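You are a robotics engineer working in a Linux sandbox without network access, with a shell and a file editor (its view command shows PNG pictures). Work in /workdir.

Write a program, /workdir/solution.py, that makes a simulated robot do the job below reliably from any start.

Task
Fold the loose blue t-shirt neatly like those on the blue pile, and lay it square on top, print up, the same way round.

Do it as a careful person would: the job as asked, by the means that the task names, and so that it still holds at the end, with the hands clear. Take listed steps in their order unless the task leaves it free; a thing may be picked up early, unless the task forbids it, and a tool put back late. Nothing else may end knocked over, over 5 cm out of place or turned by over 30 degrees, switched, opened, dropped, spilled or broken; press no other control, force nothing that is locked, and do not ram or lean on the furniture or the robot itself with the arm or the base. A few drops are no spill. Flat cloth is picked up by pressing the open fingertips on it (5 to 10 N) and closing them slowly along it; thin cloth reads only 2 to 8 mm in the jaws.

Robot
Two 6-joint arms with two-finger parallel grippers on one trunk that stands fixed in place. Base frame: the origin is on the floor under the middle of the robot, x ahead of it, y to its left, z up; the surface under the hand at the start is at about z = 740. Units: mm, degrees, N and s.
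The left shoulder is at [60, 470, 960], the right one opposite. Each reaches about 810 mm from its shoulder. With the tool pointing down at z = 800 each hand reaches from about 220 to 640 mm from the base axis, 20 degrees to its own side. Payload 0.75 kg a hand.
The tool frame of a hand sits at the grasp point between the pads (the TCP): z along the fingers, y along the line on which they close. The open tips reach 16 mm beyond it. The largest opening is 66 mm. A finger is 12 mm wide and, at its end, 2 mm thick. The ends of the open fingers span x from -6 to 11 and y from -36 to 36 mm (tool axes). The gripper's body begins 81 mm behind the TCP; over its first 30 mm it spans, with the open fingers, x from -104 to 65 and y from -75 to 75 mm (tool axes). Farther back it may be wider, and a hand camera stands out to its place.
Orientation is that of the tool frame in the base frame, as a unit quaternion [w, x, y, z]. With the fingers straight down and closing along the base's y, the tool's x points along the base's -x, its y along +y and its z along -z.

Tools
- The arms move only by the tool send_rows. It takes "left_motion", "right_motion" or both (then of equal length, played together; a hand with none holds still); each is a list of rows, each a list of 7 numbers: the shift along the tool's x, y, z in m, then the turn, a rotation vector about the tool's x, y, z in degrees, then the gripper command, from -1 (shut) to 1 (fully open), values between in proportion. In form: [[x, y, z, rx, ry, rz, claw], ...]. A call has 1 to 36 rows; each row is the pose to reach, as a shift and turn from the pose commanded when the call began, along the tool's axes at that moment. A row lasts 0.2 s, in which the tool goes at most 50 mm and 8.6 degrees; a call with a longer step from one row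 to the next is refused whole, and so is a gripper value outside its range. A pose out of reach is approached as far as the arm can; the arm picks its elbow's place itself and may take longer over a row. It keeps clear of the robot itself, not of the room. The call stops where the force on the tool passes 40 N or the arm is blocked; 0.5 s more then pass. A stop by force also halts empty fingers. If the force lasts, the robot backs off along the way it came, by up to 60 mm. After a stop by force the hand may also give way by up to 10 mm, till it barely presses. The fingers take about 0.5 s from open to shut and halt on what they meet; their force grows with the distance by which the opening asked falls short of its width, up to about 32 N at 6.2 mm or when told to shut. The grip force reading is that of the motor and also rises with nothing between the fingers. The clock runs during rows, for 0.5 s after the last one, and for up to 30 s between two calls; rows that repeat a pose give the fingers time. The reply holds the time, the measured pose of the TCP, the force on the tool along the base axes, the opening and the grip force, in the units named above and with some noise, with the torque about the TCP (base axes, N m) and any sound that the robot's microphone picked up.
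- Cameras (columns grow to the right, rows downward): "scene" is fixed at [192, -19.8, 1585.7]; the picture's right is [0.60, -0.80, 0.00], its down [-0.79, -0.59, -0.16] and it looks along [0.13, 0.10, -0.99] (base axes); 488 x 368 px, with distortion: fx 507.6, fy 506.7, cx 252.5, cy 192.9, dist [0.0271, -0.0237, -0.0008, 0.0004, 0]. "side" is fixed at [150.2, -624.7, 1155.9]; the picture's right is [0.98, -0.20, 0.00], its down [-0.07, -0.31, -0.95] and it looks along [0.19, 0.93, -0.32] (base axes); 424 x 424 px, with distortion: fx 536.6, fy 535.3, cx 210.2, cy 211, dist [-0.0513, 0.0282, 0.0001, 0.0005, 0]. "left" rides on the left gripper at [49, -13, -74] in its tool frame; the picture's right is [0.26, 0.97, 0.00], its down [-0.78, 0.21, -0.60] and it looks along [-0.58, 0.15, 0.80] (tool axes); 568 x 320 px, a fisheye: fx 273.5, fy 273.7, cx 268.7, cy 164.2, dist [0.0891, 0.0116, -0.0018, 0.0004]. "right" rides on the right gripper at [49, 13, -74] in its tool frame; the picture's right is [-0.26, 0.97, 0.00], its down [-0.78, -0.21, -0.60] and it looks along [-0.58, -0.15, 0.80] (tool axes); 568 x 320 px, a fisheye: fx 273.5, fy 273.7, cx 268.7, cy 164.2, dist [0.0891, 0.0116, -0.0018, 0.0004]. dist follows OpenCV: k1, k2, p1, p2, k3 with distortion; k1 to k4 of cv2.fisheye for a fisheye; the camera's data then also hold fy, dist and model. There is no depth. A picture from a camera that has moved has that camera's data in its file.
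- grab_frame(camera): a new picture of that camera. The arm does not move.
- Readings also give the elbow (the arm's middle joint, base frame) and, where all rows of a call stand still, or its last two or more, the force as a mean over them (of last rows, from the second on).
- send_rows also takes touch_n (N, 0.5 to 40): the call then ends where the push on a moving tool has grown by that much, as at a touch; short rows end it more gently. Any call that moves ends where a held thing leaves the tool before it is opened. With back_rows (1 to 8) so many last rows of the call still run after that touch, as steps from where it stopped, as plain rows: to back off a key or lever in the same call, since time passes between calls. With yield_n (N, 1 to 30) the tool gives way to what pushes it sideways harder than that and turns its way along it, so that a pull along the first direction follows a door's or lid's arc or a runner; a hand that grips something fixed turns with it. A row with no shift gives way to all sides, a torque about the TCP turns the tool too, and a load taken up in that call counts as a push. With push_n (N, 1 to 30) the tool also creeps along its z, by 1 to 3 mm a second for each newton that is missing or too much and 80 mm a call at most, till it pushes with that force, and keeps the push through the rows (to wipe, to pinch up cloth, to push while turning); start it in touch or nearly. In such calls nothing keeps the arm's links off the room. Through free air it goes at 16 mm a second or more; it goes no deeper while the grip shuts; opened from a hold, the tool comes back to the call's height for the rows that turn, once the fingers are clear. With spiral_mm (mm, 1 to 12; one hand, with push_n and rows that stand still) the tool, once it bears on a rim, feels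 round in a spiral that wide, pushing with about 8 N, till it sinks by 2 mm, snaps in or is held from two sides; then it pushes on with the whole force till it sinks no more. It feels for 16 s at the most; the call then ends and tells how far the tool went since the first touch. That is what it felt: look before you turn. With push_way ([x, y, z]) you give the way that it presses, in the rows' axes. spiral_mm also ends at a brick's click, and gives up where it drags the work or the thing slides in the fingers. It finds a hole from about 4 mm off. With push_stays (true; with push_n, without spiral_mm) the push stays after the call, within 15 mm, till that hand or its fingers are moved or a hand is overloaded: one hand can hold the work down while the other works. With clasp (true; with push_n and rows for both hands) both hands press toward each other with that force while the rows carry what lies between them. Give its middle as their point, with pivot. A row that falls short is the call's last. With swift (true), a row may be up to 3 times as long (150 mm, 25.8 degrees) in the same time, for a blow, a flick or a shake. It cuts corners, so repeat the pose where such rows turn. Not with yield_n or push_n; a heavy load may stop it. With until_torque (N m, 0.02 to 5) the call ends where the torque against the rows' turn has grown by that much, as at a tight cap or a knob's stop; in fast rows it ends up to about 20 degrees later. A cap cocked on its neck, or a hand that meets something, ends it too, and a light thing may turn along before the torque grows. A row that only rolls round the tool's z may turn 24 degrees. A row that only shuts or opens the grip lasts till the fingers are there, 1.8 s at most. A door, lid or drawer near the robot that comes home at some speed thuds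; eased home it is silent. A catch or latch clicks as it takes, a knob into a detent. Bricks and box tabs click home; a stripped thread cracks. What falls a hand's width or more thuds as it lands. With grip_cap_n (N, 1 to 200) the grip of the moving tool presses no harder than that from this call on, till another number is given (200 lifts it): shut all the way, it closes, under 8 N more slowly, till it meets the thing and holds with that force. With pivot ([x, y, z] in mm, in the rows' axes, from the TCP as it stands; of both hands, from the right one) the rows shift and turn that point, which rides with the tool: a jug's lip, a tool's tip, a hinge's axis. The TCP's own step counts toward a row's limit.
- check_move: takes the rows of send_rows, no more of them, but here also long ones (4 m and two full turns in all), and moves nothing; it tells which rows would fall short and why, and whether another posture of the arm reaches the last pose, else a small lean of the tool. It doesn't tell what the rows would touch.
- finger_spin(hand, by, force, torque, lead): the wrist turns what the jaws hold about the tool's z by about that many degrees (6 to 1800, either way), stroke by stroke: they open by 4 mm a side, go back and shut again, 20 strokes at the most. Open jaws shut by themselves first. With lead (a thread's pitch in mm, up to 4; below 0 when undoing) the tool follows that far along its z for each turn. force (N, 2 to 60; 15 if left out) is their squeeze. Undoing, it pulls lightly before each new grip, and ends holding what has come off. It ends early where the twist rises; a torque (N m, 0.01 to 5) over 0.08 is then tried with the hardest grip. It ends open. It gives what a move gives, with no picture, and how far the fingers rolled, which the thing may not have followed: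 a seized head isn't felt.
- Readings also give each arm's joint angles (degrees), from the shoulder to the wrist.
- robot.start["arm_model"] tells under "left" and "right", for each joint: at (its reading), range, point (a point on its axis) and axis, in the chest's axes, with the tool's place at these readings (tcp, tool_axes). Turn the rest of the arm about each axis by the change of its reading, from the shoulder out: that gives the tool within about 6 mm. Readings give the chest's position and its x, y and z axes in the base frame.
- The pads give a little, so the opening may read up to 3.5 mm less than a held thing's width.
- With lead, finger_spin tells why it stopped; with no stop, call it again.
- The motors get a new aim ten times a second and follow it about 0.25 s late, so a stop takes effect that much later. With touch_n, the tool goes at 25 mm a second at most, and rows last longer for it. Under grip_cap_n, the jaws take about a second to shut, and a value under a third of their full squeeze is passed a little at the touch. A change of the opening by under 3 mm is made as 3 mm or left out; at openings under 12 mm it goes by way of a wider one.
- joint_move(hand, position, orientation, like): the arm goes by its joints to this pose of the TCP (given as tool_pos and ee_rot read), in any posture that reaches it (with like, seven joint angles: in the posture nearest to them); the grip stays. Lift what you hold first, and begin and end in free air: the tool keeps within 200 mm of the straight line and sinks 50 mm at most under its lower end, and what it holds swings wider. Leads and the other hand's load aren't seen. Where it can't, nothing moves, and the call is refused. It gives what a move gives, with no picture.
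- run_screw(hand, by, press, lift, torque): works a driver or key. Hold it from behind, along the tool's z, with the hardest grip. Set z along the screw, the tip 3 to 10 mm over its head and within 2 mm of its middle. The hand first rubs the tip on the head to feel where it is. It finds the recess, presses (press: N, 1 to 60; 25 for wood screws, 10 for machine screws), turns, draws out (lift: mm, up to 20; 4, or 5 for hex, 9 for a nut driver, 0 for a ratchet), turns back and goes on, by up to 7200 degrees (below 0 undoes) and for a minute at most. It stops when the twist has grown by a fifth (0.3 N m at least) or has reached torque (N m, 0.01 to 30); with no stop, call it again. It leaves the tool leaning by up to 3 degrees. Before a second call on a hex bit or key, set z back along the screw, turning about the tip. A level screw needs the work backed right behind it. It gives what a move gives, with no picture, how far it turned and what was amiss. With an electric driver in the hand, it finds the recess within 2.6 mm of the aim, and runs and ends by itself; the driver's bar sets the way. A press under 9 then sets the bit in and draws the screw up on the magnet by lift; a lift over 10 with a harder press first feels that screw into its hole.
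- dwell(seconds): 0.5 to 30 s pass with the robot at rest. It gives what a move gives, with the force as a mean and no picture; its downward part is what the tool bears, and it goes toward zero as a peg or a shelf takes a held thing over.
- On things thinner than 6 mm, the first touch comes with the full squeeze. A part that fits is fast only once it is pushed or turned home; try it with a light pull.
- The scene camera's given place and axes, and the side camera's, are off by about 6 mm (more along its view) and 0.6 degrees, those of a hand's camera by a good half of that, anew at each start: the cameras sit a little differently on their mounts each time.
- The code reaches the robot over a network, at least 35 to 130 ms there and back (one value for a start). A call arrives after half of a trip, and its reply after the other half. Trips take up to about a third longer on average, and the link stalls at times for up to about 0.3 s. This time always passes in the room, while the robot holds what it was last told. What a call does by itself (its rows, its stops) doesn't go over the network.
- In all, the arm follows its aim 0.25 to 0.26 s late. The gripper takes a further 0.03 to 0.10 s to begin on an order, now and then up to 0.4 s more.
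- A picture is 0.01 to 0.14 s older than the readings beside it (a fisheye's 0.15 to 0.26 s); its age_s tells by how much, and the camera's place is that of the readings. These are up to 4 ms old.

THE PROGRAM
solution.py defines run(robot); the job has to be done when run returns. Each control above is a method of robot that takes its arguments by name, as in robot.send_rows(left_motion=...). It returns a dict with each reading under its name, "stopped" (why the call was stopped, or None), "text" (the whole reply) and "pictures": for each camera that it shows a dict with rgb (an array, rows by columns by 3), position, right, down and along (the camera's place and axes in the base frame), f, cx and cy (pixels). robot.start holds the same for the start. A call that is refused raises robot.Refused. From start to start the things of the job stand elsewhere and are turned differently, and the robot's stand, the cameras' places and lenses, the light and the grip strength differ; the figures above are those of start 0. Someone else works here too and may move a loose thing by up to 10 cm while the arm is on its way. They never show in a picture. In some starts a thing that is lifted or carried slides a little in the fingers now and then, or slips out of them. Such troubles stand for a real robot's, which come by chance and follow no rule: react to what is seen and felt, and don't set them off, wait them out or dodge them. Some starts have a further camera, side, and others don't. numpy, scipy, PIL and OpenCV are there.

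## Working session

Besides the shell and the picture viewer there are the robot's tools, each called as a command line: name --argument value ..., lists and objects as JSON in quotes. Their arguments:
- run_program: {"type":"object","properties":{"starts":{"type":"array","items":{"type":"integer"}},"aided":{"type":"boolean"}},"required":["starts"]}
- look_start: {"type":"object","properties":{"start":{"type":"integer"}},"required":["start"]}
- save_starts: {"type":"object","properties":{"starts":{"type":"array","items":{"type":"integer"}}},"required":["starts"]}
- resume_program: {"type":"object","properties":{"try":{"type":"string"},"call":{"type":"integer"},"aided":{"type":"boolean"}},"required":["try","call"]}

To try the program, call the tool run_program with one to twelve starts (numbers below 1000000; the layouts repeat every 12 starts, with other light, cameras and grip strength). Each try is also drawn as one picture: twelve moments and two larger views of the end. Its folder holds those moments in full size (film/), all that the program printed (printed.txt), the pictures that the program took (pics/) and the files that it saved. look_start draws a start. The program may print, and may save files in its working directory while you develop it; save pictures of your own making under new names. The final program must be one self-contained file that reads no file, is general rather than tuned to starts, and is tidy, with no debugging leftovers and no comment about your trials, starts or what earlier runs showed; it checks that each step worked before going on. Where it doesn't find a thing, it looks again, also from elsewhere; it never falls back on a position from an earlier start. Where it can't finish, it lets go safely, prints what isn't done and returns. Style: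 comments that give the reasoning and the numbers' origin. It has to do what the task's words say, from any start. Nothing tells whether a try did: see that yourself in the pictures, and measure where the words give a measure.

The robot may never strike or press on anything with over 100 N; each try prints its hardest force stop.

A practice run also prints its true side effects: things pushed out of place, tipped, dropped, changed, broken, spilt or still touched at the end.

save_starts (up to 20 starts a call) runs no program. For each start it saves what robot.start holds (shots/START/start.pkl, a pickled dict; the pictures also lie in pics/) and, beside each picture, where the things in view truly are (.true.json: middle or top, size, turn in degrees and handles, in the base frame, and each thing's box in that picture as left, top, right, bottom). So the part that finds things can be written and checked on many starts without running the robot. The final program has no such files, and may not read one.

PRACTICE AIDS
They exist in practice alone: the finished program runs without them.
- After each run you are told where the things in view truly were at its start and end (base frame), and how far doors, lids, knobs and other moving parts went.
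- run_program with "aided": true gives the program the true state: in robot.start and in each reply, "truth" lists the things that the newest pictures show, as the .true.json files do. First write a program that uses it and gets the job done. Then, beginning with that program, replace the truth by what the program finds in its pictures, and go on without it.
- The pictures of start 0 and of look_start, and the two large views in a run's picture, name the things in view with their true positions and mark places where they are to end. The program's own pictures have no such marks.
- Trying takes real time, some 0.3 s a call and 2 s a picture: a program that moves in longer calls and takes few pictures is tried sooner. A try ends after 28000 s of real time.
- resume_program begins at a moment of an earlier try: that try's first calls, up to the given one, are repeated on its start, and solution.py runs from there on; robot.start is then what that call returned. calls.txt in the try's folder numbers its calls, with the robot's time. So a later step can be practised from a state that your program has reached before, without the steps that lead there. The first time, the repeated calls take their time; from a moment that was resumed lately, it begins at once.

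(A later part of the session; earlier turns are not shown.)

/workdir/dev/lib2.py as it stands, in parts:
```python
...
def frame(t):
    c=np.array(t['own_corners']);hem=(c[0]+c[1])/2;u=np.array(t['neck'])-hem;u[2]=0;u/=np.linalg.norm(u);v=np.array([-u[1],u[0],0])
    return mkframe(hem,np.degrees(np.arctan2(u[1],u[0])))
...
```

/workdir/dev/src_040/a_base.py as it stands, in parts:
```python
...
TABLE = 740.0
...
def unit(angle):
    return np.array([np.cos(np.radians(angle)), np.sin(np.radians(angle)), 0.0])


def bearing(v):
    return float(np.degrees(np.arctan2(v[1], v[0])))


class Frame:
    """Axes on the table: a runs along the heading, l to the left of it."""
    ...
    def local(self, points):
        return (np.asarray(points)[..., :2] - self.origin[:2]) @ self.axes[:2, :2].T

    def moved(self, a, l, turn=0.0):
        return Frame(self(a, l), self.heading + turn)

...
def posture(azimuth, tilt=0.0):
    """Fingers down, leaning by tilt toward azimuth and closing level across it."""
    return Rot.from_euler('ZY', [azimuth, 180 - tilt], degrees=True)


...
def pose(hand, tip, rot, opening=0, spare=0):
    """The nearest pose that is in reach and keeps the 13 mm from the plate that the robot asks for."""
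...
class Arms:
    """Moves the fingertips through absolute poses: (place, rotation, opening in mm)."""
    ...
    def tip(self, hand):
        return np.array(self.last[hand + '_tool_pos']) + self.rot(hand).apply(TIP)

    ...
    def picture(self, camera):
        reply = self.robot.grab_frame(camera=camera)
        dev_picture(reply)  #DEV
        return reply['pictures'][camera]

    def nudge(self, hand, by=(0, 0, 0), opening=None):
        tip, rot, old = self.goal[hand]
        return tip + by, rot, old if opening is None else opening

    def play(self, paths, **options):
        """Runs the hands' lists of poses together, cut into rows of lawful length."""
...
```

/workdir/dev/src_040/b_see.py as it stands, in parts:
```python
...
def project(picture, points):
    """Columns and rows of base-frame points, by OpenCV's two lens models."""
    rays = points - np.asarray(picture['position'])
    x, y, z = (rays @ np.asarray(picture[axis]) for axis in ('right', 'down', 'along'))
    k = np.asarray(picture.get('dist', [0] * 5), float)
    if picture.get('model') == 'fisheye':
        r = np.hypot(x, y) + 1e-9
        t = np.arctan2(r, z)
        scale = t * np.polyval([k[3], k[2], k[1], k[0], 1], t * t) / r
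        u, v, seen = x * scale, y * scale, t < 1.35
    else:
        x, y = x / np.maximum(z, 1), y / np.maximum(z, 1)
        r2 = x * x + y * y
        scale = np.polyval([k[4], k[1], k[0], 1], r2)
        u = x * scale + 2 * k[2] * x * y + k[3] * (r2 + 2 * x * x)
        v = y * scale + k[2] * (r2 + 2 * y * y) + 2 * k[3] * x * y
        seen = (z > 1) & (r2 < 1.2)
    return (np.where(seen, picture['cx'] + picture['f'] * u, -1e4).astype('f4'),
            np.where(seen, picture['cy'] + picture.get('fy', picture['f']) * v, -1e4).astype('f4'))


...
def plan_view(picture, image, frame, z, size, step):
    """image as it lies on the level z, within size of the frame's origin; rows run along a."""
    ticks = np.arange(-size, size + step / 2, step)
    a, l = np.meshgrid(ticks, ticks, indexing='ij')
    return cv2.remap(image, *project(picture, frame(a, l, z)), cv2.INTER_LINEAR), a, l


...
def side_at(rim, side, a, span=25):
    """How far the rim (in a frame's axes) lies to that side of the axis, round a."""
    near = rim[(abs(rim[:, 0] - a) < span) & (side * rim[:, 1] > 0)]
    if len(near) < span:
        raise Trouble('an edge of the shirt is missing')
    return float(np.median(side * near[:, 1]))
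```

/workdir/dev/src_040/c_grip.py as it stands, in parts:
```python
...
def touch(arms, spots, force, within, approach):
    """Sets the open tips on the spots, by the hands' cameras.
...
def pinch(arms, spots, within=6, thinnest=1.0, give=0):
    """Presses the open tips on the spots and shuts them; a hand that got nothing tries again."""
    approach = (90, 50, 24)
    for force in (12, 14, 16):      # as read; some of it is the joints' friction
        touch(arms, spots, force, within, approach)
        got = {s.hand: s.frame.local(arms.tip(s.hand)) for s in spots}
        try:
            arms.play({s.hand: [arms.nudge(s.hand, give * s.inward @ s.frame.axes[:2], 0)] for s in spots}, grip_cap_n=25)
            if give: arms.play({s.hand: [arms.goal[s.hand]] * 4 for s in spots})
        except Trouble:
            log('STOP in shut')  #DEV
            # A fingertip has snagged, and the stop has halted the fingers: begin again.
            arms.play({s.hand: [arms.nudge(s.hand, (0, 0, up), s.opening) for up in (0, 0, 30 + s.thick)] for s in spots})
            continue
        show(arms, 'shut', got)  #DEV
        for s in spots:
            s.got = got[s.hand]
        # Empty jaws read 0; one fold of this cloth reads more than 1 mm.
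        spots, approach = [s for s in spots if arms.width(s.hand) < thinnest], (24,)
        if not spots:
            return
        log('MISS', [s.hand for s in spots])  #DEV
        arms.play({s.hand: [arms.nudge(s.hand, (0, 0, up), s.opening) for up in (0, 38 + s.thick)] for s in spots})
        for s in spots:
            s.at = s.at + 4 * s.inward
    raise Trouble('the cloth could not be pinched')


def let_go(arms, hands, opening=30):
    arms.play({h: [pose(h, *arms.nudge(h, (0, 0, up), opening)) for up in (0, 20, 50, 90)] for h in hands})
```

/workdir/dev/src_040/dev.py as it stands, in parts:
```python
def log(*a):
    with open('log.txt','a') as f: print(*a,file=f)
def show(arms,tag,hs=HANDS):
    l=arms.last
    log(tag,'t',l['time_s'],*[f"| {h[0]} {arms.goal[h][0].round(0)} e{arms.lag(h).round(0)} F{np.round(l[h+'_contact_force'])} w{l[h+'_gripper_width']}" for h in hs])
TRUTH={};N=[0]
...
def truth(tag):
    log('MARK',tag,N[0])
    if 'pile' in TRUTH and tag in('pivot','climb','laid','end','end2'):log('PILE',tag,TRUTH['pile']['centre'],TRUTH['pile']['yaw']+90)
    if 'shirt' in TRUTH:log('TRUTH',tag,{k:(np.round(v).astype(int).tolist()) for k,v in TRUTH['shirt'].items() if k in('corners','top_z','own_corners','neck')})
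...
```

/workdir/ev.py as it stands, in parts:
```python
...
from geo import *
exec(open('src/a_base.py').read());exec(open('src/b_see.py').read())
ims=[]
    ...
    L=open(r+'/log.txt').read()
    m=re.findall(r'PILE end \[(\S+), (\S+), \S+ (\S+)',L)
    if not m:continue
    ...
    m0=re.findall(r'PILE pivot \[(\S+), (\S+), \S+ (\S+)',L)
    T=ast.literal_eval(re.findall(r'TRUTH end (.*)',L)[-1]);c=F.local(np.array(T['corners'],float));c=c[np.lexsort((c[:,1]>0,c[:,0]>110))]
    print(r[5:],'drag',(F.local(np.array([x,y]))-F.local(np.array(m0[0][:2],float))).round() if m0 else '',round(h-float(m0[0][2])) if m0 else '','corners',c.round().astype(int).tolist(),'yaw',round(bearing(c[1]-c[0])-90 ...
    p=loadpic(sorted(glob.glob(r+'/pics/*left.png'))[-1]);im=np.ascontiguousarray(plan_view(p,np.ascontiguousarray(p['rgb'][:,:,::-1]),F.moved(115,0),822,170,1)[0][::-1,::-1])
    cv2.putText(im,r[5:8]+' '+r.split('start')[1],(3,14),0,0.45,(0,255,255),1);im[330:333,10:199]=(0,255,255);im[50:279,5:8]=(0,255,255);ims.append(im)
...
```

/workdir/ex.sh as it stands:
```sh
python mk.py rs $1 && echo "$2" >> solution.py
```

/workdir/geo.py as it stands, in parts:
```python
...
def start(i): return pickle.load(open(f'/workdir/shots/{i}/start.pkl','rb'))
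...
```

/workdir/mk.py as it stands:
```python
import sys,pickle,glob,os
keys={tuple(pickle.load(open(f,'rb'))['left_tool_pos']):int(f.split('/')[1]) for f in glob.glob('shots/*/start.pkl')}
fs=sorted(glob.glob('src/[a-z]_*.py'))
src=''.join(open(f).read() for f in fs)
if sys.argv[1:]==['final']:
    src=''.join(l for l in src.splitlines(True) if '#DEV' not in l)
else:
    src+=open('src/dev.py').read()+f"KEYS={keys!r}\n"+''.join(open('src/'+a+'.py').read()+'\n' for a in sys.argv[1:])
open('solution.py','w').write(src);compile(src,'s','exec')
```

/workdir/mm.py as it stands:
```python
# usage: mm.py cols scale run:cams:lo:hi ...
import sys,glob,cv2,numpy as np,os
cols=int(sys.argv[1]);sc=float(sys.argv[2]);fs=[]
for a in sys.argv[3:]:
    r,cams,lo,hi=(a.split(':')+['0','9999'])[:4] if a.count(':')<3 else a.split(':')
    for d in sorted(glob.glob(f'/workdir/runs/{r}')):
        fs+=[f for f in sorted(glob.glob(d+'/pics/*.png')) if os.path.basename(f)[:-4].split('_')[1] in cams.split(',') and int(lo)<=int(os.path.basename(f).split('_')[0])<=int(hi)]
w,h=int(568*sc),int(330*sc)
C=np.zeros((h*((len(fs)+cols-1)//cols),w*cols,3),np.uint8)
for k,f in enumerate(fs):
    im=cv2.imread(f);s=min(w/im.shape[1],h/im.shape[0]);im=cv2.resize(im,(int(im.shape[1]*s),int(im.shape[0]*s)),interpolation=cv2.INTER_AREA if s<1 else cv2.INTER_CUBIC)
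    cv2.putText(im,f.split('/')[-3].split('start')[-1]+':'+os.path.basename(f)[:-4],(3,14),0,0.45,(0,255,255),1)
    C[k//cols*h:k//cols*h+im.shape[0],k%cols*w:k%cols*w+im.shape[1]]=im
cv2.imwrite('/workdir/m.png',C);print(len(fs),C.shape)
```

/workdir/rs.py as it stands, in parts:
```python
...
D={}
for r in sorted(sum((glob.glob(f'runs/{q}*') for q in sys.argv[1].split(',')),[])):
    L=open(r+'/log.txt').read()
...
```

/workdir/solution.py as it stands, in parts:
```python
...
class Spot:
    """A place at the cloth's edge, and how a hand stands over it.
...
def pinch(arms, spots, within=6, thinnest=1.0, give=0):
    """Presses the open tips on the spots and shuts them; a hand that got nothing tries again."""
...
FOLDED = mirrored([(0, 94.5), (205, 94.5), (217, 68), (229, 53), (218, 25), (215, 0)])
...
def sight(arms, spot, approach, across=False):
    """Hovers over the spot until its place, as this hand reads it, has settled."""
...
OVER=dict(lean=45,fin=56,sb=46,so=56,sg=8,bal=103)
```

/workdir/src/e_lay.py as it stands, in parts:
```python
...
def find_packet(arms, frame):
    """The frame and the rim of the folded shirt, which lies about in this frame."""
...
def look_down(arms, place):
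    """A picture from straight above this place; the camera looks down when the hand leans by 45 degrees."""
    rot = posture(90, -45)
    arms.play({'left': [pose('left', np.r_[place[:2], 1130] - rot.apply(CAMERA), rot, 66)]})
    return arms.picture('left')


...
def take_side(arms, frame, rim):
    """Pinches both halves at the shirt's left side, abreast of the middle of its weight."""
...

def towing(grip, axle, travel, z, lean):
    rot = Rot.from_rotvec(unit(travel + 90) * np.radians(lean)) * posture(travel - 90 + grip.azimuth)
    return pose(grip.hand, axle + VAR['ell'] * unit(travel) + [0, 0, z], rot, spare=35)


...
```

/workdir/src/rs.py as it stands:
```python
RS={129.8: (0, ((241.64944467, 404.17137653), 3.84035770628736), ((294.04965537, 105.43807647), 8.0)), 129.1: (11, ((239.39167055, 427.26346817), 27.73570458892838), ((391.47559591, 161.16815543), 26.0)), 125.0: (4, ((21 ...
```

View /workdir/m.png

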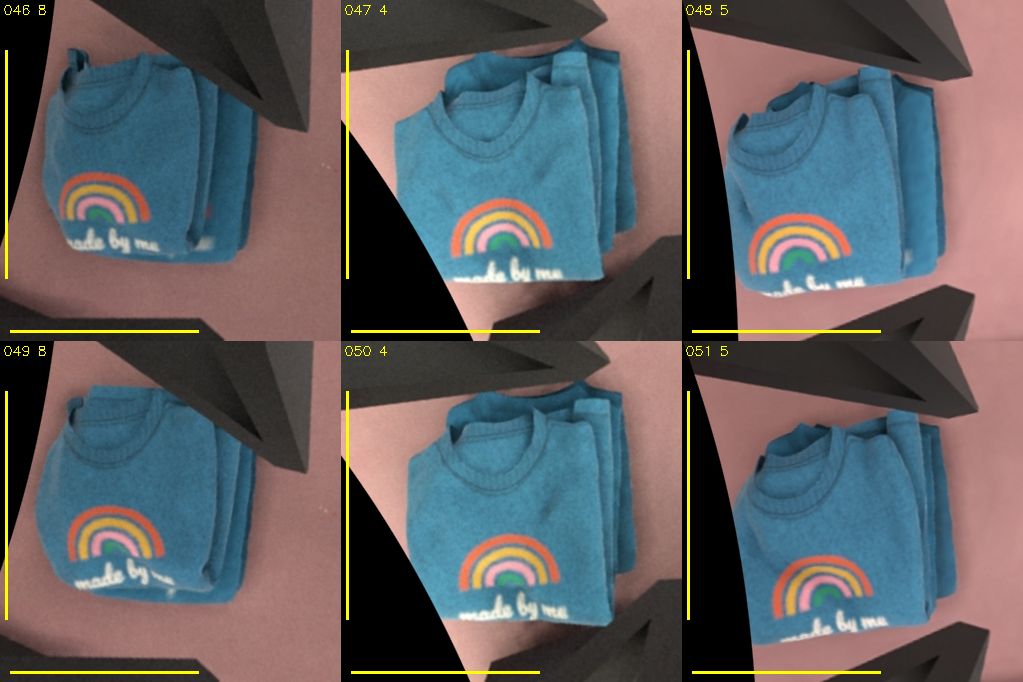

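```bash
cd /workdir && cat > src/x7.py <<'E'
VAR={}
def run(robot):
    arms=Arms(robot);k,P,W=RS[min(RS,key=lambda t:abs(t-robot.start['time_s']))]
    VAR.update(bal=95,so=66,sb=58,sg=10,fa=8,trace=1);VAR.update(OVER);log(VAR)
    try:
        P,W,top=Frame(*P),Frame(*W),802
        W,rim=find_packet(arms,W);truth('round')
        g=take_side(arms,W,rim)
        def mark(t):
            arms.picture('left');T=TRUTH['shirt'];log('TR',t,'tip',P.local(arms.tip('left')).round(),round(arms.tip('left')[2]-top),[(*P.local(np.array(c,float)).round().astype(int).tolist(),round(c[2]-top)) for c in T['own_corners'][:2]+[T['neck']]],P.local(np.array(T['corners'],float)).round().astype(int).tolist())
        mark('pinched');arms.picture('scene');truth('pivot')
        path=[]
        for a,l,z,yaw,lean,tilt,m in VAR['way']:
            t=P.heading+90+yaw
            path.append(pose('left',P(g.got[0]+VAR['fa']+a,l,top+z),Rot.from_rotvec(unit(t+90)*np.radians(lean))*posture(t-90,tilt),spare=35))
            if m:arms.play({'left':path});path=[];mark((a,l,z))
        let_go(arms,['left'],40)
        look_down(arms,P(135,0));truth('end')
    except Trouble as e:
        log('TROUBLE',e);print(e)
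E
sh ex.sh x7 "OVER=dict(way=[(0,-215,-37,0,0,0,0),(0,-150,-37,0,0,0,1),(0,-130,10,0,0,0,0),(0,-110,45,0,0,0,1),(0,-85,62,0,0,0,1),(0,-50,62,0,0,0,1),(0,0,48,0,0,0,1),(0,50,30,0,0,0,1),(0,95,20,0,0,0,1)])"; ls runs/045_start5/pics | head -4;  ls runs/045_start4/pics | head -4; ls runs/045_start0/pics | head -4
```

```text
000_left.json
000_left.png
000_right.json
000_right.png
000_left.json
000_left.png
000_right.json
000_right.png
000_left.json
000_left.png
000_right.json
000_right.png
```

resume_program --try "045_start5" --call 98 --aided true

```text
start 5: the program ran to its end; ended at 148 s after 30 calls; force stops 0; side effects: none; picture: runs/052_start5/film.png
truly, at the start (base frame, mm): blue t-shirt middle [446.0, -66.0, 742.0], its own corners (two of the hem, then the upper outer ends) [[228.0, -250.0, 742.0], [202.0, 82.0, 742.0], [541.0, 194.0, 743.0], [580.0, -308.0, 743.0]], the middle of its top edge [648.0, -50.0, 742.0], 100% lying open; folded blue t-shirt middle [395.0, 393.0, 792.0], turned -90.0 degrees
truly, at the end (base frame, mm): blue t-shirt middle [375.0, 424.0, 817.0], its own corners (two of the hem, then the upper outer ends) [[445.0, 436.0, 808.0], [487.0, 339.0, 809.0], [376.0, 437.0, 807.0], [407.0, 419.0, 818.0]], the middle of its top edge [464.0, 432.0, 820.0], 26% lying open; folded blue t-shirt middle [395.0, 407.0, 792.0], turned -94.0 degrees; folded blue t-shirt middle [407.0, 392.0, 771.0], turned -89.0 degrees; folded blue t-shirt middle [399.0, 396.0, 750.0], turned -92.0 degrees
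```

```bash
cd /workdir; grep "^TR " runs/052*/log.txt; ls runs/052*/film
```

```text
TR pinched tip [  80. -266.] -55 [(188, -240, -51), (191, -394, -56), (168, -317, -56)] [[-7, -404], [199, -406], [192, -233], [-6, -241]]
TR (0, -150, -37) tip [ 107. -141.] -39 [(212, -117, -52), (218, -270, -56), (192, -189, -56)] [[17, -281], [224, -282], [218, -109], [22, -113]]
TR (0, -110, 45) tip [ 108. -103.] 43 [(170, -94, -24), (213, -192, -56), (192, -125, -1)] [[220, -204], [191, -87], [36, -54], [13, -194]]
TR (0, -85, 62) tip [108. -78.] 61 [(164, -90, -5), (214, -153, -56), (190, -103, 16)] [[218, -168], [202, -85], [37, -28], [11, -153]]
TR (0, -50, 62) tip [107. -44.] 64 [(163, -74, 7), (214, -125, -50), (188, -77, 23)] [[220, -143], [200, -49], [32, -2], [11, -135]]
TR (0, 0, 48) tip [107.   3.] 51 [(170, -31, 6), (214, -96, -38), (191, -41, 22)] [[218, -115], [201, -3], [27, 37], [12, -117]]
TR (0, 50, 30) tip [108.  52.] 37 [(171, 8, 6), (207, -91, -7), (191, -1, 20)] [[210, -108], [201, 41], [28, 83], [6, -87]]
TR (0, 95, 20) tip [111.  97.] 32 [(173, 51, 6), (211, -49, 7), (193, 45, 19)] [[215, -65], [203, 86], [29, 127], [8, -45]]
00_124s.png
01_126s.png
02_126s.png
03_127s.png
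04_127s.png
05_134s.png
06_134s.png
07_136s.png
08_136s.png
09_144s.png
10_144s.png
11_148s.png
```

```bash
cd /workdir && sh ex.sh x7 "OVER=dict(bal=140,way=[(0,-215,-37,0,0,0,0),(0,-150,-37,0,0,0,0),(0,-130,10,0,0,0,0),(0,-110,45,0,0,0,1),(0,-85,62,0,0,0,0),(0,-50,62,0,0,0,1),(0,0,48,0,0,0,0),(0,50,30,0,0,0,0),(0,85,20,0,0,0,1)])"
```

```text
(no output)
```

resume_program --try "045_start5" --call 98 --aided true

```text
start 5: the program ran to its end; ended at 146 s after 22 calls; force stops 0; side effects: none; picture: runs/053_start5/film.png
truly, at the start (base frame, mm): blue t-shirt middle [446.0, -66.0, 742.0], its own corners (two of the hem, then the upper outer ends) [[228.0, -250.0, 742.0], [202.0, 82.0, 742.0], [541.0, 194.0, 743.0], [580.0, -308.0, 743.0]], the middle of its top edge [648.0, -50.0, 742.0], 100% lying open; folded blue t-shirt middle [395.0, 393.0, 792.0], turned -90.0 degrees
truly, at the end (base frame, mm): blue t-shirt middle [400.0, 400.0, 820.0], its own corners (two of the hem, then the upper outer ends) [[489.0, 493.0, 806.0], [519.0, 344.0, 791.0], [393.0, 412.0, 807.0], [430.0, 410.0, 812.0]], the middle of its top edge [475.0, 443.0, 808.0], 27% lying open; folded blue t-shirt middle [394.0, 402.0, 792.0], turned -88.0 degrees; folded blue t-shirt middle [407.0, 392.0, 771.0], turned -89.0 degrees; folded blue t-shirt middle [399.0, 396.0, 750.0], turned -91.0 degrees
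```

```bash
cd /workdir && sh ex.sh x7 "OVER=dict(bal=115,way=[(0,-215,-37,0,0,0,0),(0,-150,-37,0,0,0,0),(0,-130,10,0,0,15,0),(0,-110,45,0,0,30,1),(0,-85,62,0,0,30,0),(0,-50,62,0,0,30,1),(0,0,48,0,0,30,0),(0,50,30,0,0,20,0),(0,85,20,0,0,10,1)])"
```

```text
(no output)
```

resume_program --try "045_start5" --call 98 --aided true

```text
start 5: the program ran to its end; ended at 146 s after 22 calls; force stops 0; side effects: none; picture: runs/054_start5/film.png
truly, at the start (base frame, mm): blue t-shirt middle [446.0, -66.0, 742.0], its own corners (two of the hem, then the upper outer ends) [[228.0, -250.0, 742.0], [202.0, 82.0, 742.0], [541.0, 194.0, 743.0], [580.0, -308.0, 743.0]], the middle of its top edge [648.0, -50.0, 742.0], 100% lying open; folded blue t-shirt middle [395.0, 393.0, 792.0], turned -90.0 degrees
truly, at the end (base frame, mm): blue t-shirt middle [381.0, 399.0, 818.0], its own corners (two of the hem, then the upper outer ends) [[447.0, 425.0, 811.0], [501.0, 321.0, 807.0], [377.0, 409.0, 807.0], [419.0, 408.0, 814.0]], the middle of its top edge [465.0, 431.0, 816.0], 27% lying open; folded blue t-shirt middle [394.0, 401.0, 792.0], turned -91.0 degrees; folded blue t-shirt middle [407.0, 393.0, 771.0], turned -89.0 degrees; folded blue t-shirt middle [399.0, 396.0, 750.0], turned -92.0 degrees
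```

```bash
cd /workdir; grep "^TR " runs/05[34]*/log.txt -h;  python ev.py 052,053,054 3
```

```text
TR pinched tip [ 124. -262.] -56 [(184, -242, -40), (195, -387, -56), (167, -306, -56)] [[-4, -405], [202, -399], [193, -241], [-6, -238]]
TR (0, -110, 45) tip [ 151. -106.] 44 [(212, -89, 53), (247, -176, -56), (193, -107, 0)] [[56, -237], [257, -187], [219, -86], [45, -82]]
TR (0, -50, 62) tip [149. -46.] 62 [(211, -32, 68), (246, -103, -56), (196, -75, 30)] [[69, -193], [257, -113], [213, -26], [56, -67]]
TR (0, 85, 20) tip [152.  88.] 28 [(215, 99, 36), (244, -45, -11), (202, 59, 7)] [[59, -93], [254, -62], [217, 106], [71, 76]]
TR pinched tip [ 100. -261.] -55 [(187, -238, -50), (192, -392, -56), (169, -316, -56)] [[-6, -404], [200, -404], [190, -230], [-5, -237]]
TR (0, -110, 45) tip [ 126. -105.] 46 [(177, -104, -10), (241, -190, -56), (203, -138, 25)] [[45, -229], [251, -201], [199, -88], [28, -82]]
TR (0, -50, 62) tip [126. -46.] 63 [(175, -54, 6), (250, -108, -49), (206, -71, 44)] [[64, -182], [260, -122], [181, -26], [24, -44]]
TR (0, 85, 20) tip [125.  88.] 28 [(174, 39, 9), (225, -66, 5), (191, 44, 13)] [[32, -85], [230, -82], [196, 77], [15, 85]]
052_start5 drag [-1. 14.] -4 corners [[9, -80], [2, 92], [217, -78], [154, 122]] yaw 2 hem [[162, 32], [211, -61]] neck [182.  30.] top 844
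053_start5 drag [-1.  9.] 2 corners [[52, -113], [68, 77], [248, -81], [213, 109]] yaw -5 hem [[213, 88], [237, -62]] neck [197.  38.] top 855
054_start5 drag [-1.  8.] -1 corners [[31, -106], [1, 61], [229, -93], [150, 125]] yaw 10 hem [[167, 25], [223, -78]] neck [185.  31.] top 846
```

View /workdir/m.png

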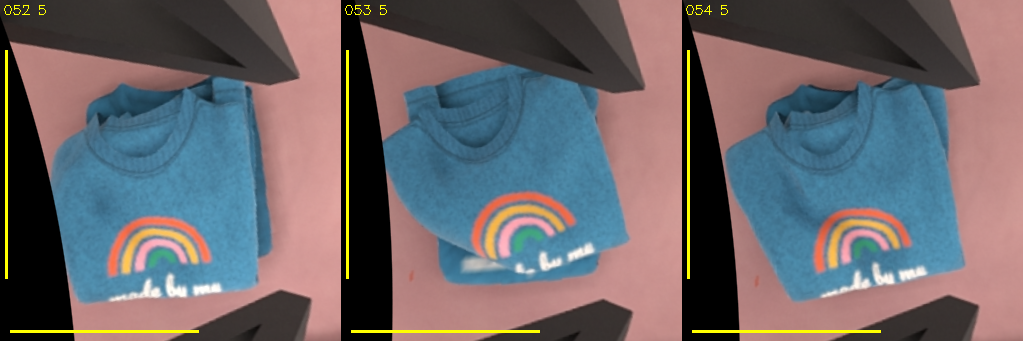

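```bash
cd /workdir && python - <<'E'
s=open('src/x7.py').read()
s=s.replace("""        look_down(arms,P(135,0));truth('end')
""","""        look_down(arms,P(135,0));truth('over');mark('over')
        if 'pb' in VAR:
            az=VAR.get('az',-90)
            f=Spot('left',FOLDED,P,(0,-94.5*np.sign(-az)),az,VAR['po'],0,top,top,thick=30)
            f.inward=np.array([1.,0]);f.at=np.array([0,np.sign(az)*60.])
            if az<0:arms.play({'left':[pose('left',P(60,0,top+150),posture(0),44)]})
            sight(arms,f,(90,50,24))
            f.edge=np.array([0,np.sign(az)*40.]);f.at=np.array([VAR['fa']+VAR['pb']-VAR['po']/2,VAR.get('pl',0)])
            log('frame',f.frame.origin-P.origin)
            pinch(arms,[f],within=7);mark('fold')
            arms.play({'left':[pose('left',f.frame(f.got[0]+(VAR['pe']-f.got[0])*u,f.got[1],top+f.rise+VAR['pz']),f.rot) for u in np.linspace(0,1,6)]});mark('drawn')
            let_go(arms,['left'],40)
            look_down(arms,P(135,0))
        truth('end')
""")
open('src/x7.py','w').write(s)
E
sh ex.sh x7 "OVER=dict(bal=95,fa=70,po=50,pb=30,pe=12,pz=14,way=[(0,-215,-37,0,0,0,0),(0,-150,-37,0,0,0,0),(0,-130,10,0,0,0,0),(0,-110,45,0,0,0,1),(0,-85,62,0,0,0,0),(0,-50,62,0,0,0,1),(0,0,48,0,0,0,0),(0,50,30,0,0,0,0),(0,85,20,0,0,0,1)])"
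sed -i 's/way=\[(0,-215,-37,0,0,0,0),(0,-150,-37,0,0,0,0)/way=[(0,-230,-37,0,0,0,0),(30,-190,-37,0,0,0,0),(0,-150,-37,0,0,0,0)/' solution.py; tail -1 solution.py
```

```text
OVER=dict(bal=95,fa=70,po=50,pb=30,pe=12,pz=14,way=[(0,-230,-37,0,0,0,0),(30,-190,-37,0,0,0,0),(0,-150,-37,0,0,0,0),(0,-130,10,0,0,0,0),(0,-110,45,0,0,0,1),(0,-85,62,0,0,0,0),(0,-50,62,0,0,0,1),(0,0,48,0,0,0,0),(0,50,30,0,0,0,0),(0,85,20,0,0,0,1)])
```

resume_program --try "045_start5" --call 98 --aided true

```text
start 5: the program ran to its end; ended at 167 s after 39 calls; force stops 0; side effects: none; picture: runs/055_start5/film.png
truly, at the start (base frame, mm): blue t-shirt middle [446.0, -66.0, 742.0], its own corners (two of the hem, then the upper outer ends) [[228.0, -250.0, 742.0], [202.0, 82.0, 742.0], [541.0, 194.0, 743.0], [580.0, -308.0, 743.0]], the middle of its top edge [648.0, -50.0, 742.0], 100% lying open; folded blue t-shirt middle [395.0, 393.0, 792.0], turned -90.0 degrees
truly, at the end (base frame, mm): blue t-shirt middle [385.0, 419.0, 816.0], its own corners (two of the hem, then the upper outer ends) [[494.0, 490.0, 807.0], [511.0, 359.0, 805.0], [382.0, 428.0, 807.0], [414.0, 415.0, 815.0]], the middle of its top edge [473.0, 438.0, 808.0], 29% lying open; folded blue t-shirt middle [391.0, 411.0, 792.0], turned -83.0 degrees; folded blue t-shirt middle [408.0, 393.0, 771.0], turned -89.0 degrees; folded blue t-shirt middle [399.0, 396.0, 750.0], turned -91.0 degrees
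```

```bash
cd /workdir; tail -n 22 runs/055*/log.txt | grep -v TRUTH | cut -c1-220;  python ev.py 055 3; python mm.py 4 0.75 055_start5:left:8:200
```

```text
TR pinched tip [  81. -266.] -54 [(188, -240, -51), (191, -394, -56), (168, -317, -56)] [[-7, -403], [199, -406], [193, -233], [-6, -240]]
MARK pivot 3
PILE pivot [395.0, 393.0, 792.0] 0.0
TR (0, -110, 45) tip [ 170. -105.] 41 [(234, -68, -19), (274, -191, -56), (255, -122, -5)] [[75, -197], [282, -203], [253, -53], [101, -55]]
TR (0, -50, 62) tip [168. -46.] 59 [(237, -9, 0), (274, -125, -56), (248, -62, 8)] [[76, -145], [282, -142], [251, 9], [92, -6]]
TR (0, 85, 20) tip [168.  87.] 26 [(245, 103, -33), (261, -33, -45), (250, 51, -11)] [[90, -69], [284, -42], [259, 121], [83, 105]]
MARK over 3
TR over tip [124. -26.] 232 [(240, 94, -45), (261, -33, -46), (247, 48, -17)] [[90, -69], [284, -43], [227, 148], [76, 105]]
  look left [ 4. 32.] 0 0.98 lag [5. 3. 7.] tilt 0.0 az -90.0 rise 0
  look left [9. 3.] 10 0.95 lag [4. 4. 2.] tilt 0.0 az -90.0 rise 0
frame [12.76998919 35.4672719   0.        ]
  look left [1. 0.] 6 0.96 lag [ 7.  1. 11.] tilt 0.0 az -90.0 rise 0
down t 156.8 | l [354. 417. 792.] e[10.  3. 15.] F[-4.  0. 19.] w49.0
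  miss left [-1. -2.]
shut t 158.9 | l [354. 417. 792.] e[13.  3. 14.] F[ 1. -0. 15.] w4.8
TR fold tip [95. 37.] 4 [(243, 96, -44), (261, -33, -46), (246, 47, -16)] [[87, -65], [284, -42], [222, 146], [72, 92]]
TR drawn tip [33. 41.] 24 [(224, 102, 5), (236, -29, 3), (201, 51, 6)] [[31, -64], [243, -50], [229, 121], [15, 99]]
MARK end 3
PILE end [391.0, 411.0, 792.0] 7.0
055_start5 drag [-2. 18.] 7 corners [[19, -82], [15, 81], [233, -89], [234, 84]] yaw 1 hem [[226, 66], [227, -66]] neck [199.  17.] top 841
15 (988, 1704, 3)
```

View /workdir/m.png

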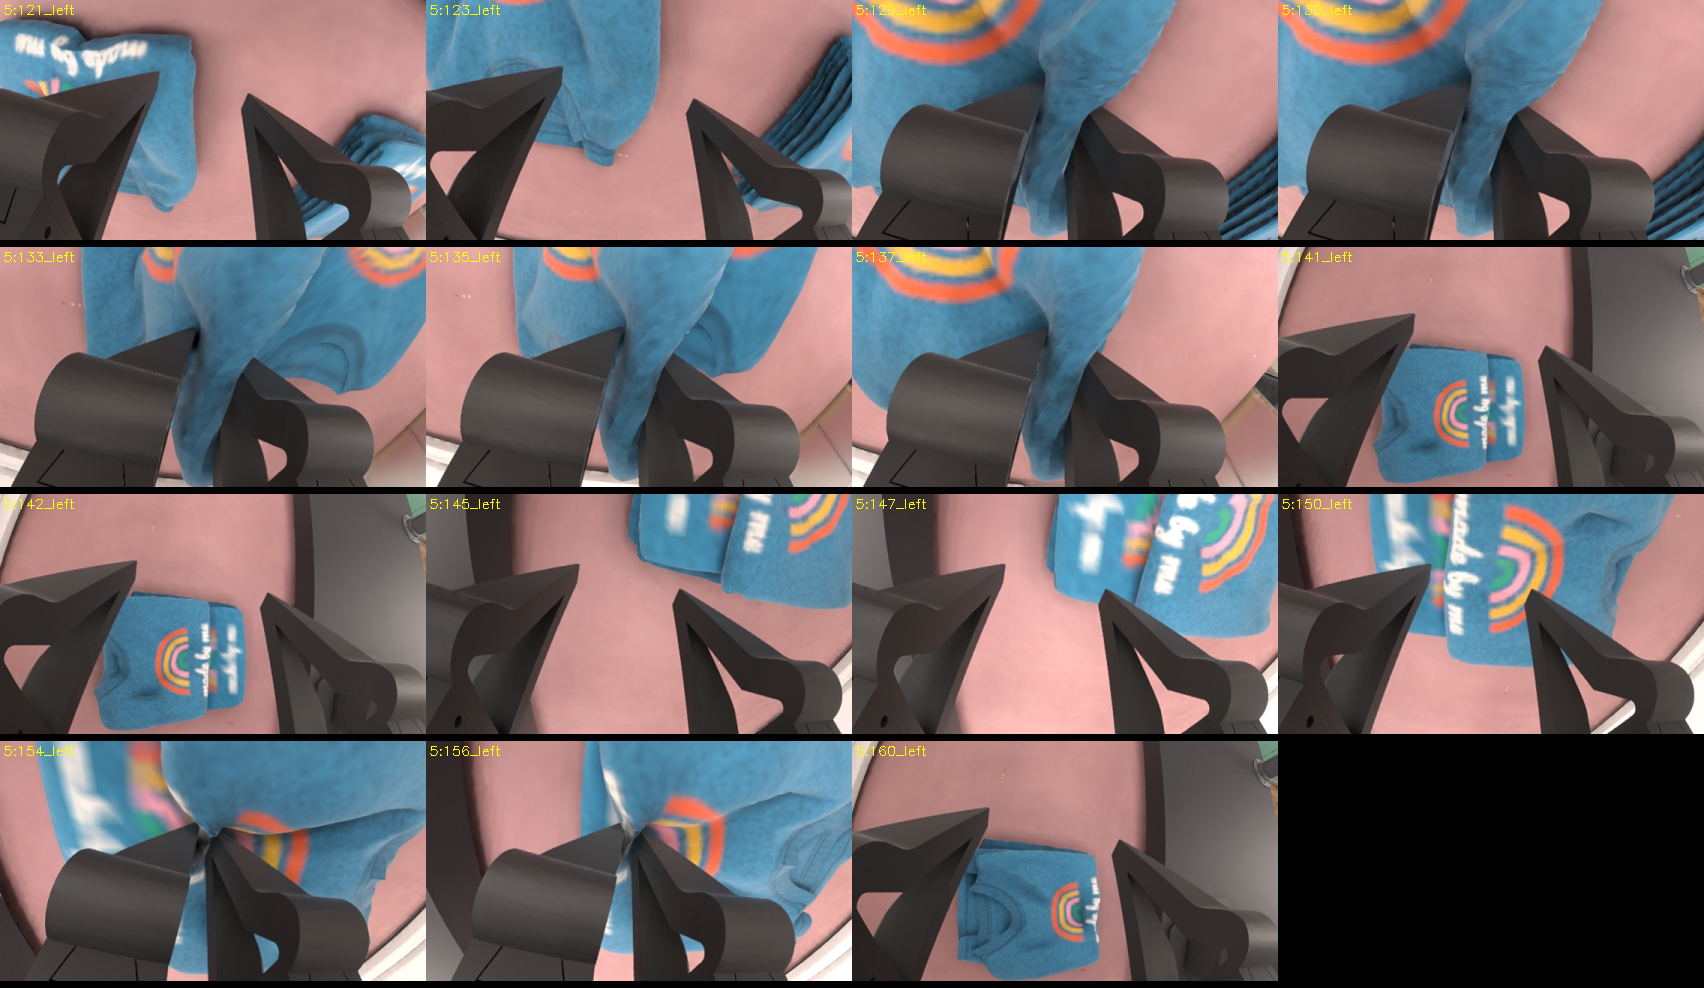

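```bash
cd /workdir && python - <<'E'
import cv2,glob
a=cv2.imread('runs/055_start5/pics/160_left.png')[90:320,90:380];b=cv2.imread('runs/055_start5/pics/141_left.png')[90:320,90:380]
import numpy as np
cv2.imwrite('m2.png',cv2.resize(np.hstack([b,a]),None,fx=2.5,fy=2.5,interpolation=cv2.INTER_CUBIC))
E
```

```text
(no output)
```

View /workdir/m2.png

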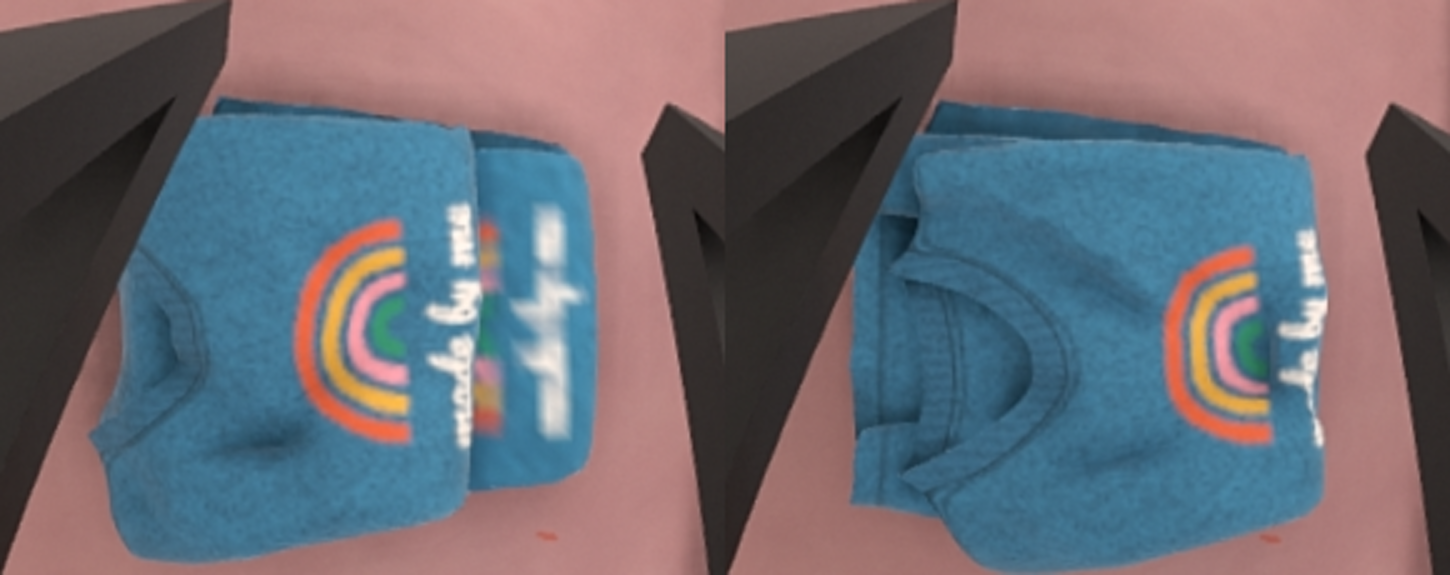

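View /workdir/runs/055_start5/film.png

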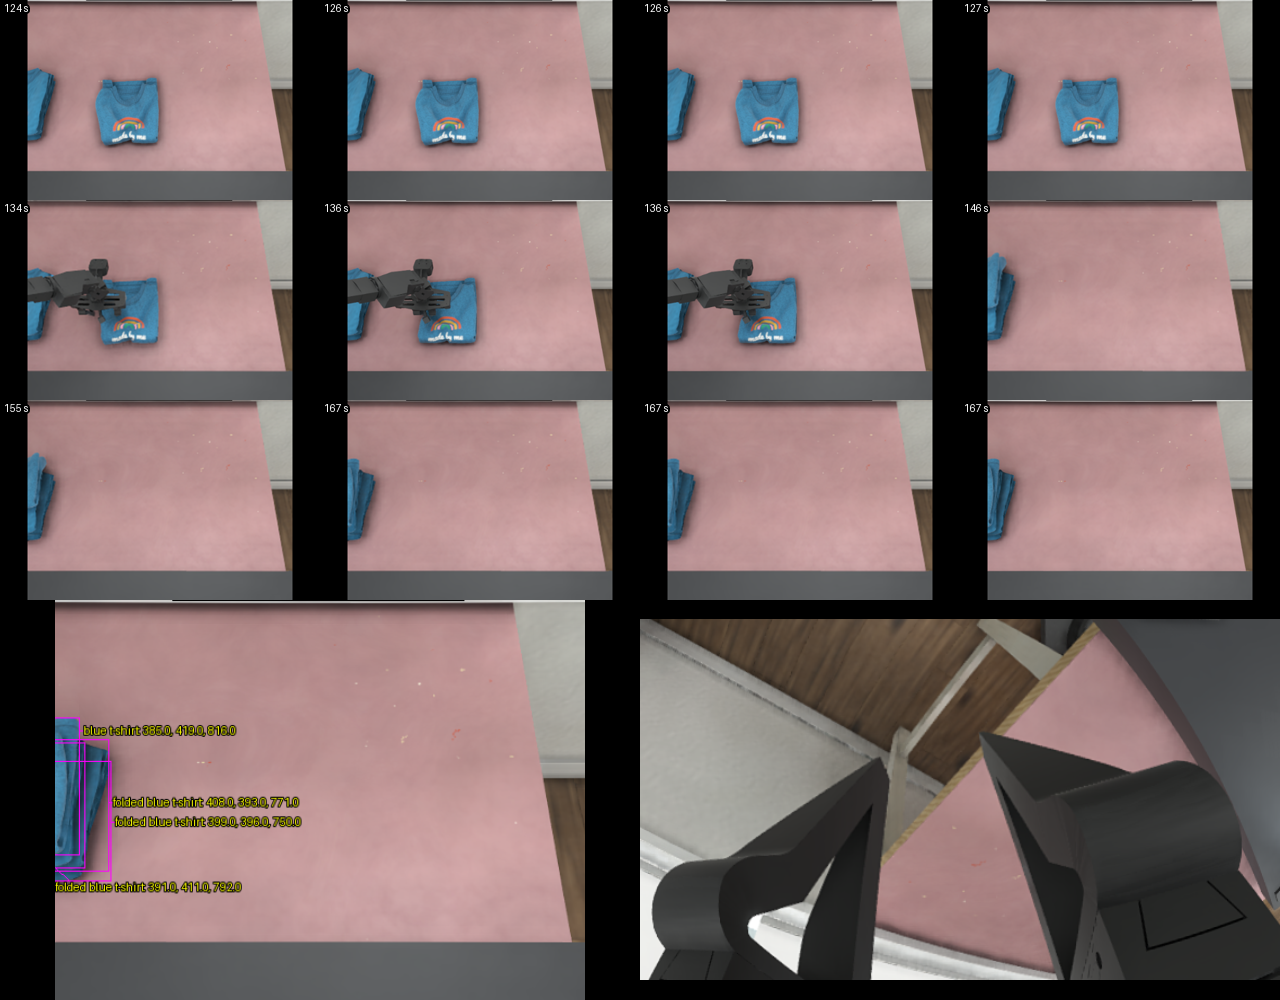

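```bash
cd /workdir && python - <<'E'
s=open('src/c_grip.py').read()
old=s[s.index("            arms.play({s.hand: [arms.nudge(s.hand, give * s.inward"):s.index("        except Trouble:\n            log('STOP in shut')")]
new="""            if give:
                arms.play({s.hand: [arms.nudge(s.hand, give * u * s.inward @ s.frame.axes[:2], s.opening + (13 - s.opening) * u)
                                    for u in np.arange(1, 7) / 6] for s in spots}, grip_cap_n=25)
            arms.play({s.hand: [arms.nudge(s.hand, opening=0)] for s in spots}, grip_cap_n=25)
"""
s=s.replace(old,new);open('src/c_grip.py','w').write(s)
s=open('src/x7.py').read()
s=s.replace("pinch(arms,[f],within=7)","pinch(arms,[f],within=7,give=VAR['pg'])").replace("look_down(arms,P(135,0));truth('over')","look_down(arms,P(165,0));truth('over')")
open('src/x7.py','w').write(s)
E
sh ex.sh x7 "OVER=dict(bal=95,so=52,sb=42,sg=22,fa=66,po=44,pb=24,pg=16,pe=16,pz=14,way=[(0,-230,-37,0,0,0,0),(30,-190,-37,0,0,0,0),(0,-150,-37,0,0,0,0),(0,-130,10,0,0,0,0),(0,-110,45,0,0,0,0),(0,-85,62,0,0,0,0),(0,-50,62,0,0,0,0),(0,0,48,0,0,0,0),(0,50,30,0,0,0,0),(0,75,20,0,0,0,1)])"
```

```text
(no output)
```

resume_program --try "045_start5" --call 98 --aided true

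```text
start 5: the program ran to its end; ended at 174 s after 44 calls; force stops 2, the hardest at 40 N; side effects: none; picture: runs/056_start5/film.png
truly, at the start (base frame, mm): blue t-shirt middle [446.0, -66.0, 742.0], its own corners (two of the hem, then the upper outer ends) [[228.0, -250.0, 742.0], [202.0, 82.0, 742.0], [541.0, 194.0, 743.0], [580.0, -308.0, 743.0]], the middle of its top edge [648.0, -50.0, 742.0], 100% lying open; folded blue t-shirt middle [395.0, 393.0, 792.0], turned -90.0 degrees
truly, at the end (base frame, mm): blue t-shirt middle [434.0, 327.0, 791.0], its own corners (two of the hem, then the upper outer ends) [[559.0, 256.0, 750.0], [424.0, 163.0, 746.0], [433.0, 295.0, 772.0], [482.0, 377.0, 803.0]], the middle of its top edge [514.0, 386.0, 780.0], 35% lying open; folded blue t-shirt middle [389.0, 396.0, 792.0], turned -88.0 degrees; folded blue t-shirt middle [400.0, 393.0, 771.0], turned -88.0 degrees; folded blue t-shirt middle [393.0, 396.0, 750.0], turned -91.0 degrees
the cloth could not be pinched
```

```bash
cd /workdir; cat > e2.py <<'E'
# the last top views (over, end) of runs, rectified about the packet's true place, scale 1.2 px/mm
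import glob,cv2,numpy as np,re,sys,ast,json
from geo import *
exec(open('src/a_base.py').read());exec(open('src/b_see.py').read())
ims=[];n=int(sys.argv[3]) if sys.argv[3:] else 2
for r in sorted(sum((glob.glob(f'runs/{q}*') for q in sys.argv[1].split(',')),[]),key=lambda r:(r[:8],int(r.split('start')[1]))):
    L=open(r+'/log.txt').read()
    m=re.findall(r'PILE end \[(\S+), (\S+), \S+ (\S+)',L)
    if not m:continue
    x,y,h=map(float,m[-1]);F=Frame((x,y),h).moved(-114.5,0)
    m0=re.findall(r'PILE \w+ \[(\S+), (\S+), \S+ (\S+)',L)
    T=ast.literal_eval(re.findall(r'TRUTH end (.*)',L)[-1]);c=F.local(np.array(T['corners'],float));c=c[np.lexsort((c[:,1]>0,c[:,0]>110))]
    print(r[5:],'drag',(F.local(np.array([x,y]))-F.local(np.array(m0[0][:2],float))).round(),round(h-float(m0[0][2])),'corners',c.round().astype(int).tolist(),'yaw',round(bearing(c[1]-c[0])-90),'hem',F.local(np.array(T['own_corners'][:2],float)).round().astype(int).tolist(),'neck',F.local(np.array(T['neck'],float)).round(),'top',T['top_z'])
    ps=[p for p in map(loadpic,sorted(glob.glob(r+'/pics/*left.png'))[1:]) if p['position'][2]>1060 and p['along'][2]<-.9]
    for p in [ps[-3],ps[-1]][-n:] if len(ps)>2 else ps[-n:]:
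        im=np.ascontiguousarray(plan_view(p,np.ascontiguousarray(p['rgb'][:,:,::-1]),F.moved(125,0),822,160,1)[0][::-1,::-1])
        cv2.putText(im,r[5:8]+' '+r.split('start')[1],(3,14),0,0.45,(0,255,255),1);im[315:317,10:199]=(0,255,255);im[50:279,3:5]=(0,255,255);ims.append(im)
c=int(sys.argv[2])
while len(ims)%c:ims.append(ims[0]*0)
cv2.imwrite('m.png',np.vstack([np.hstack(ims[i:i+c]) for i in range(0,len(ims),c)]))
E
grep -E "^TR |shut t" runs/056*/log.txt| cut -c1-220;  python e2.py 055,056 4
```

```text
shut t 135.8 | l [355. 112. 737.] e[10.  6. 12.] F[-3.  5. 14.] w4.1
TR pinched tip [  81. -264.] -53 [(192, -246, -53), (192, -400, -56), (169, -322, -56)] [[-8, -409], [199, -412], [197, -238], [-7, -242]]
TR (0, 75, 20) tip [165.  78.] 28 [(277, -128, -51), (144, -224, -56), (246, 9, -4)] [[139, -237], [296, -101], [223, 95], [71, -69]]
TR over tip [153. -29.] 232 [(278, -127, -51), (144, -223, -56), (244, 4, -12)] [[138, -236], [295, -108], [223, 117], [63, -81]]
shut t 158.4 | l [367. 407. 789.] e[ 5.  4. 10.] F[-3.  1.  5.] w0.0
055_start5 drag [-2. 18.] 7 corners [[19, -82], [15, 81], [233, -89], [234, 84]] yaw 1 hem [[226, 66], [227, -66]] neck [199.  17.] top 841
```

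View /workdir/m.png

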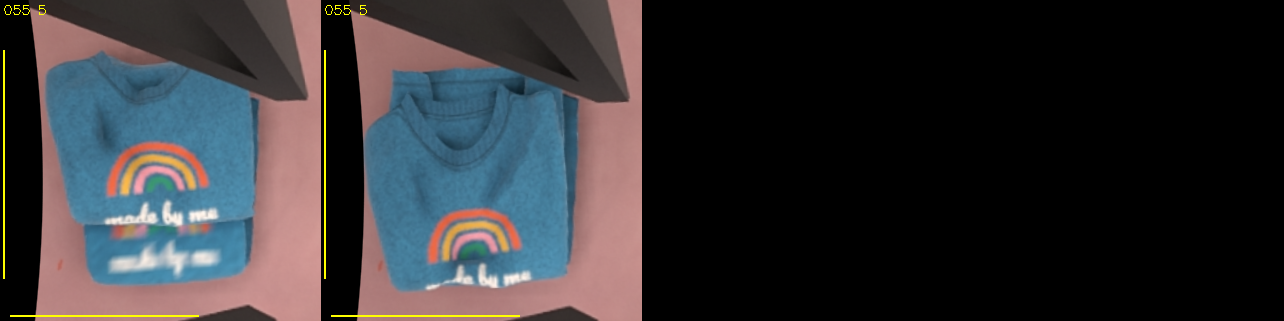

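```bash
cd /workdir && python - <<'E'
s=open('src/e_lay.py').read()
s=s.replace("def towing(", '''def scoop(arms, frame, rim):
    """Slides one finger under the shirt's left side, abreast of the middle of its weight, and shuts the other on it."""
    lean = VAR['sl']
    cos, sin = np.cos(np.radians(lean)), np.sin(np.radians(lean))
    rot = Rot.from_rotvec(-frame.axes[0] * np.radians(lean)) * posture(frame.heading)
    corner = Spot('left', rim, frame, (0, side_at(rim, 1, 30)), 0, 66, 17 + 33 * cos, TABLE + 33 * sin, TABLE + 18, thick=10)
    corner.rot = rot
    sight(arms, corner, (90, 50, 24))
    grip = Spot('left', rim, corner.frame, (VAR['bal'], side_at(rim, 1, VAR['bal'])), 0, 66, 17 + 33 * cos, TABLE + 33 * sin, TABLE + 12, thick=10)
    grip.rot = rot
    touch(arms, [grip], VAR['sf'], 7, (24,))
    arms.picture('left')  #DEV
    inward = -frame.axes[1]
    arms.play({'left': [arms.nudge('left', inward * u) for u in np.linspace(0, 16 + VAR['sd'], 8)[1:]]})
    show(arms, 'slid', ['left']); arms.picture('left')  #DEV
    arms.play({'left': [arms.nudge('left', inward * VAR['sg'] + [0, 0, VAR['su']], 0)]}, grip_cap_n=25)
    show(arms, 'shut', ['left']); arms.picture('left')  #DEV
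    grip.got = grip.frame.local(arms.tip('left'))
    log('got', grip.got.round(), (grip.frame.origin - frame.origin).round())  #DEV
    return grip


def towing(''')
open('src/e_lay.py','w').write(s)
s=open('src/x7.py').read()
s=s.replace("g=take_side(arms,W,rim)","g=(scoop if 'sl' in VAR else take_side)(arms,W,rim)")
s=s.replace("        let_go(arms,['left'],40)\n        look_down(arms,P(165,0))","        if 'sl' in VAR:arms.play({'left':[arms.nudge('left',P.axes[1]*d+[0,0,z],40) for d,z in ((0,0),(0,0),(20,4),(45,12),(70,30),(80,80))]})\n        else:let_go(arms,['left'],40)\n        look_down(arms,P(165,0))")
open('src/x7.py','w').write(s)
E
sh ex.sh x7 "OVER=dict(bal=95,sl=55,sf=9,sd=40,sg=10,su=4,fa=66,po=44,pb=26,pg=0,pe=14,pz=14,way=[(0,-250,-30,0,40,0,0),(20,-220,-32,0,20,0,0),(30,-200,-35,0,0,0,0),(0,-160,-37,0,0,0,0),(0,-140,10,0,0,0,0),(0,-120,45,0,0,0,1),(0,-95,62,0,10,0,0),(0,-60,62,0,20,0,0),(0,-10,48,0,35,0,0),(0,35,30,0,50,0,0),(0,65,18,0,55,0,1)])"
```

```text
(no output)
```

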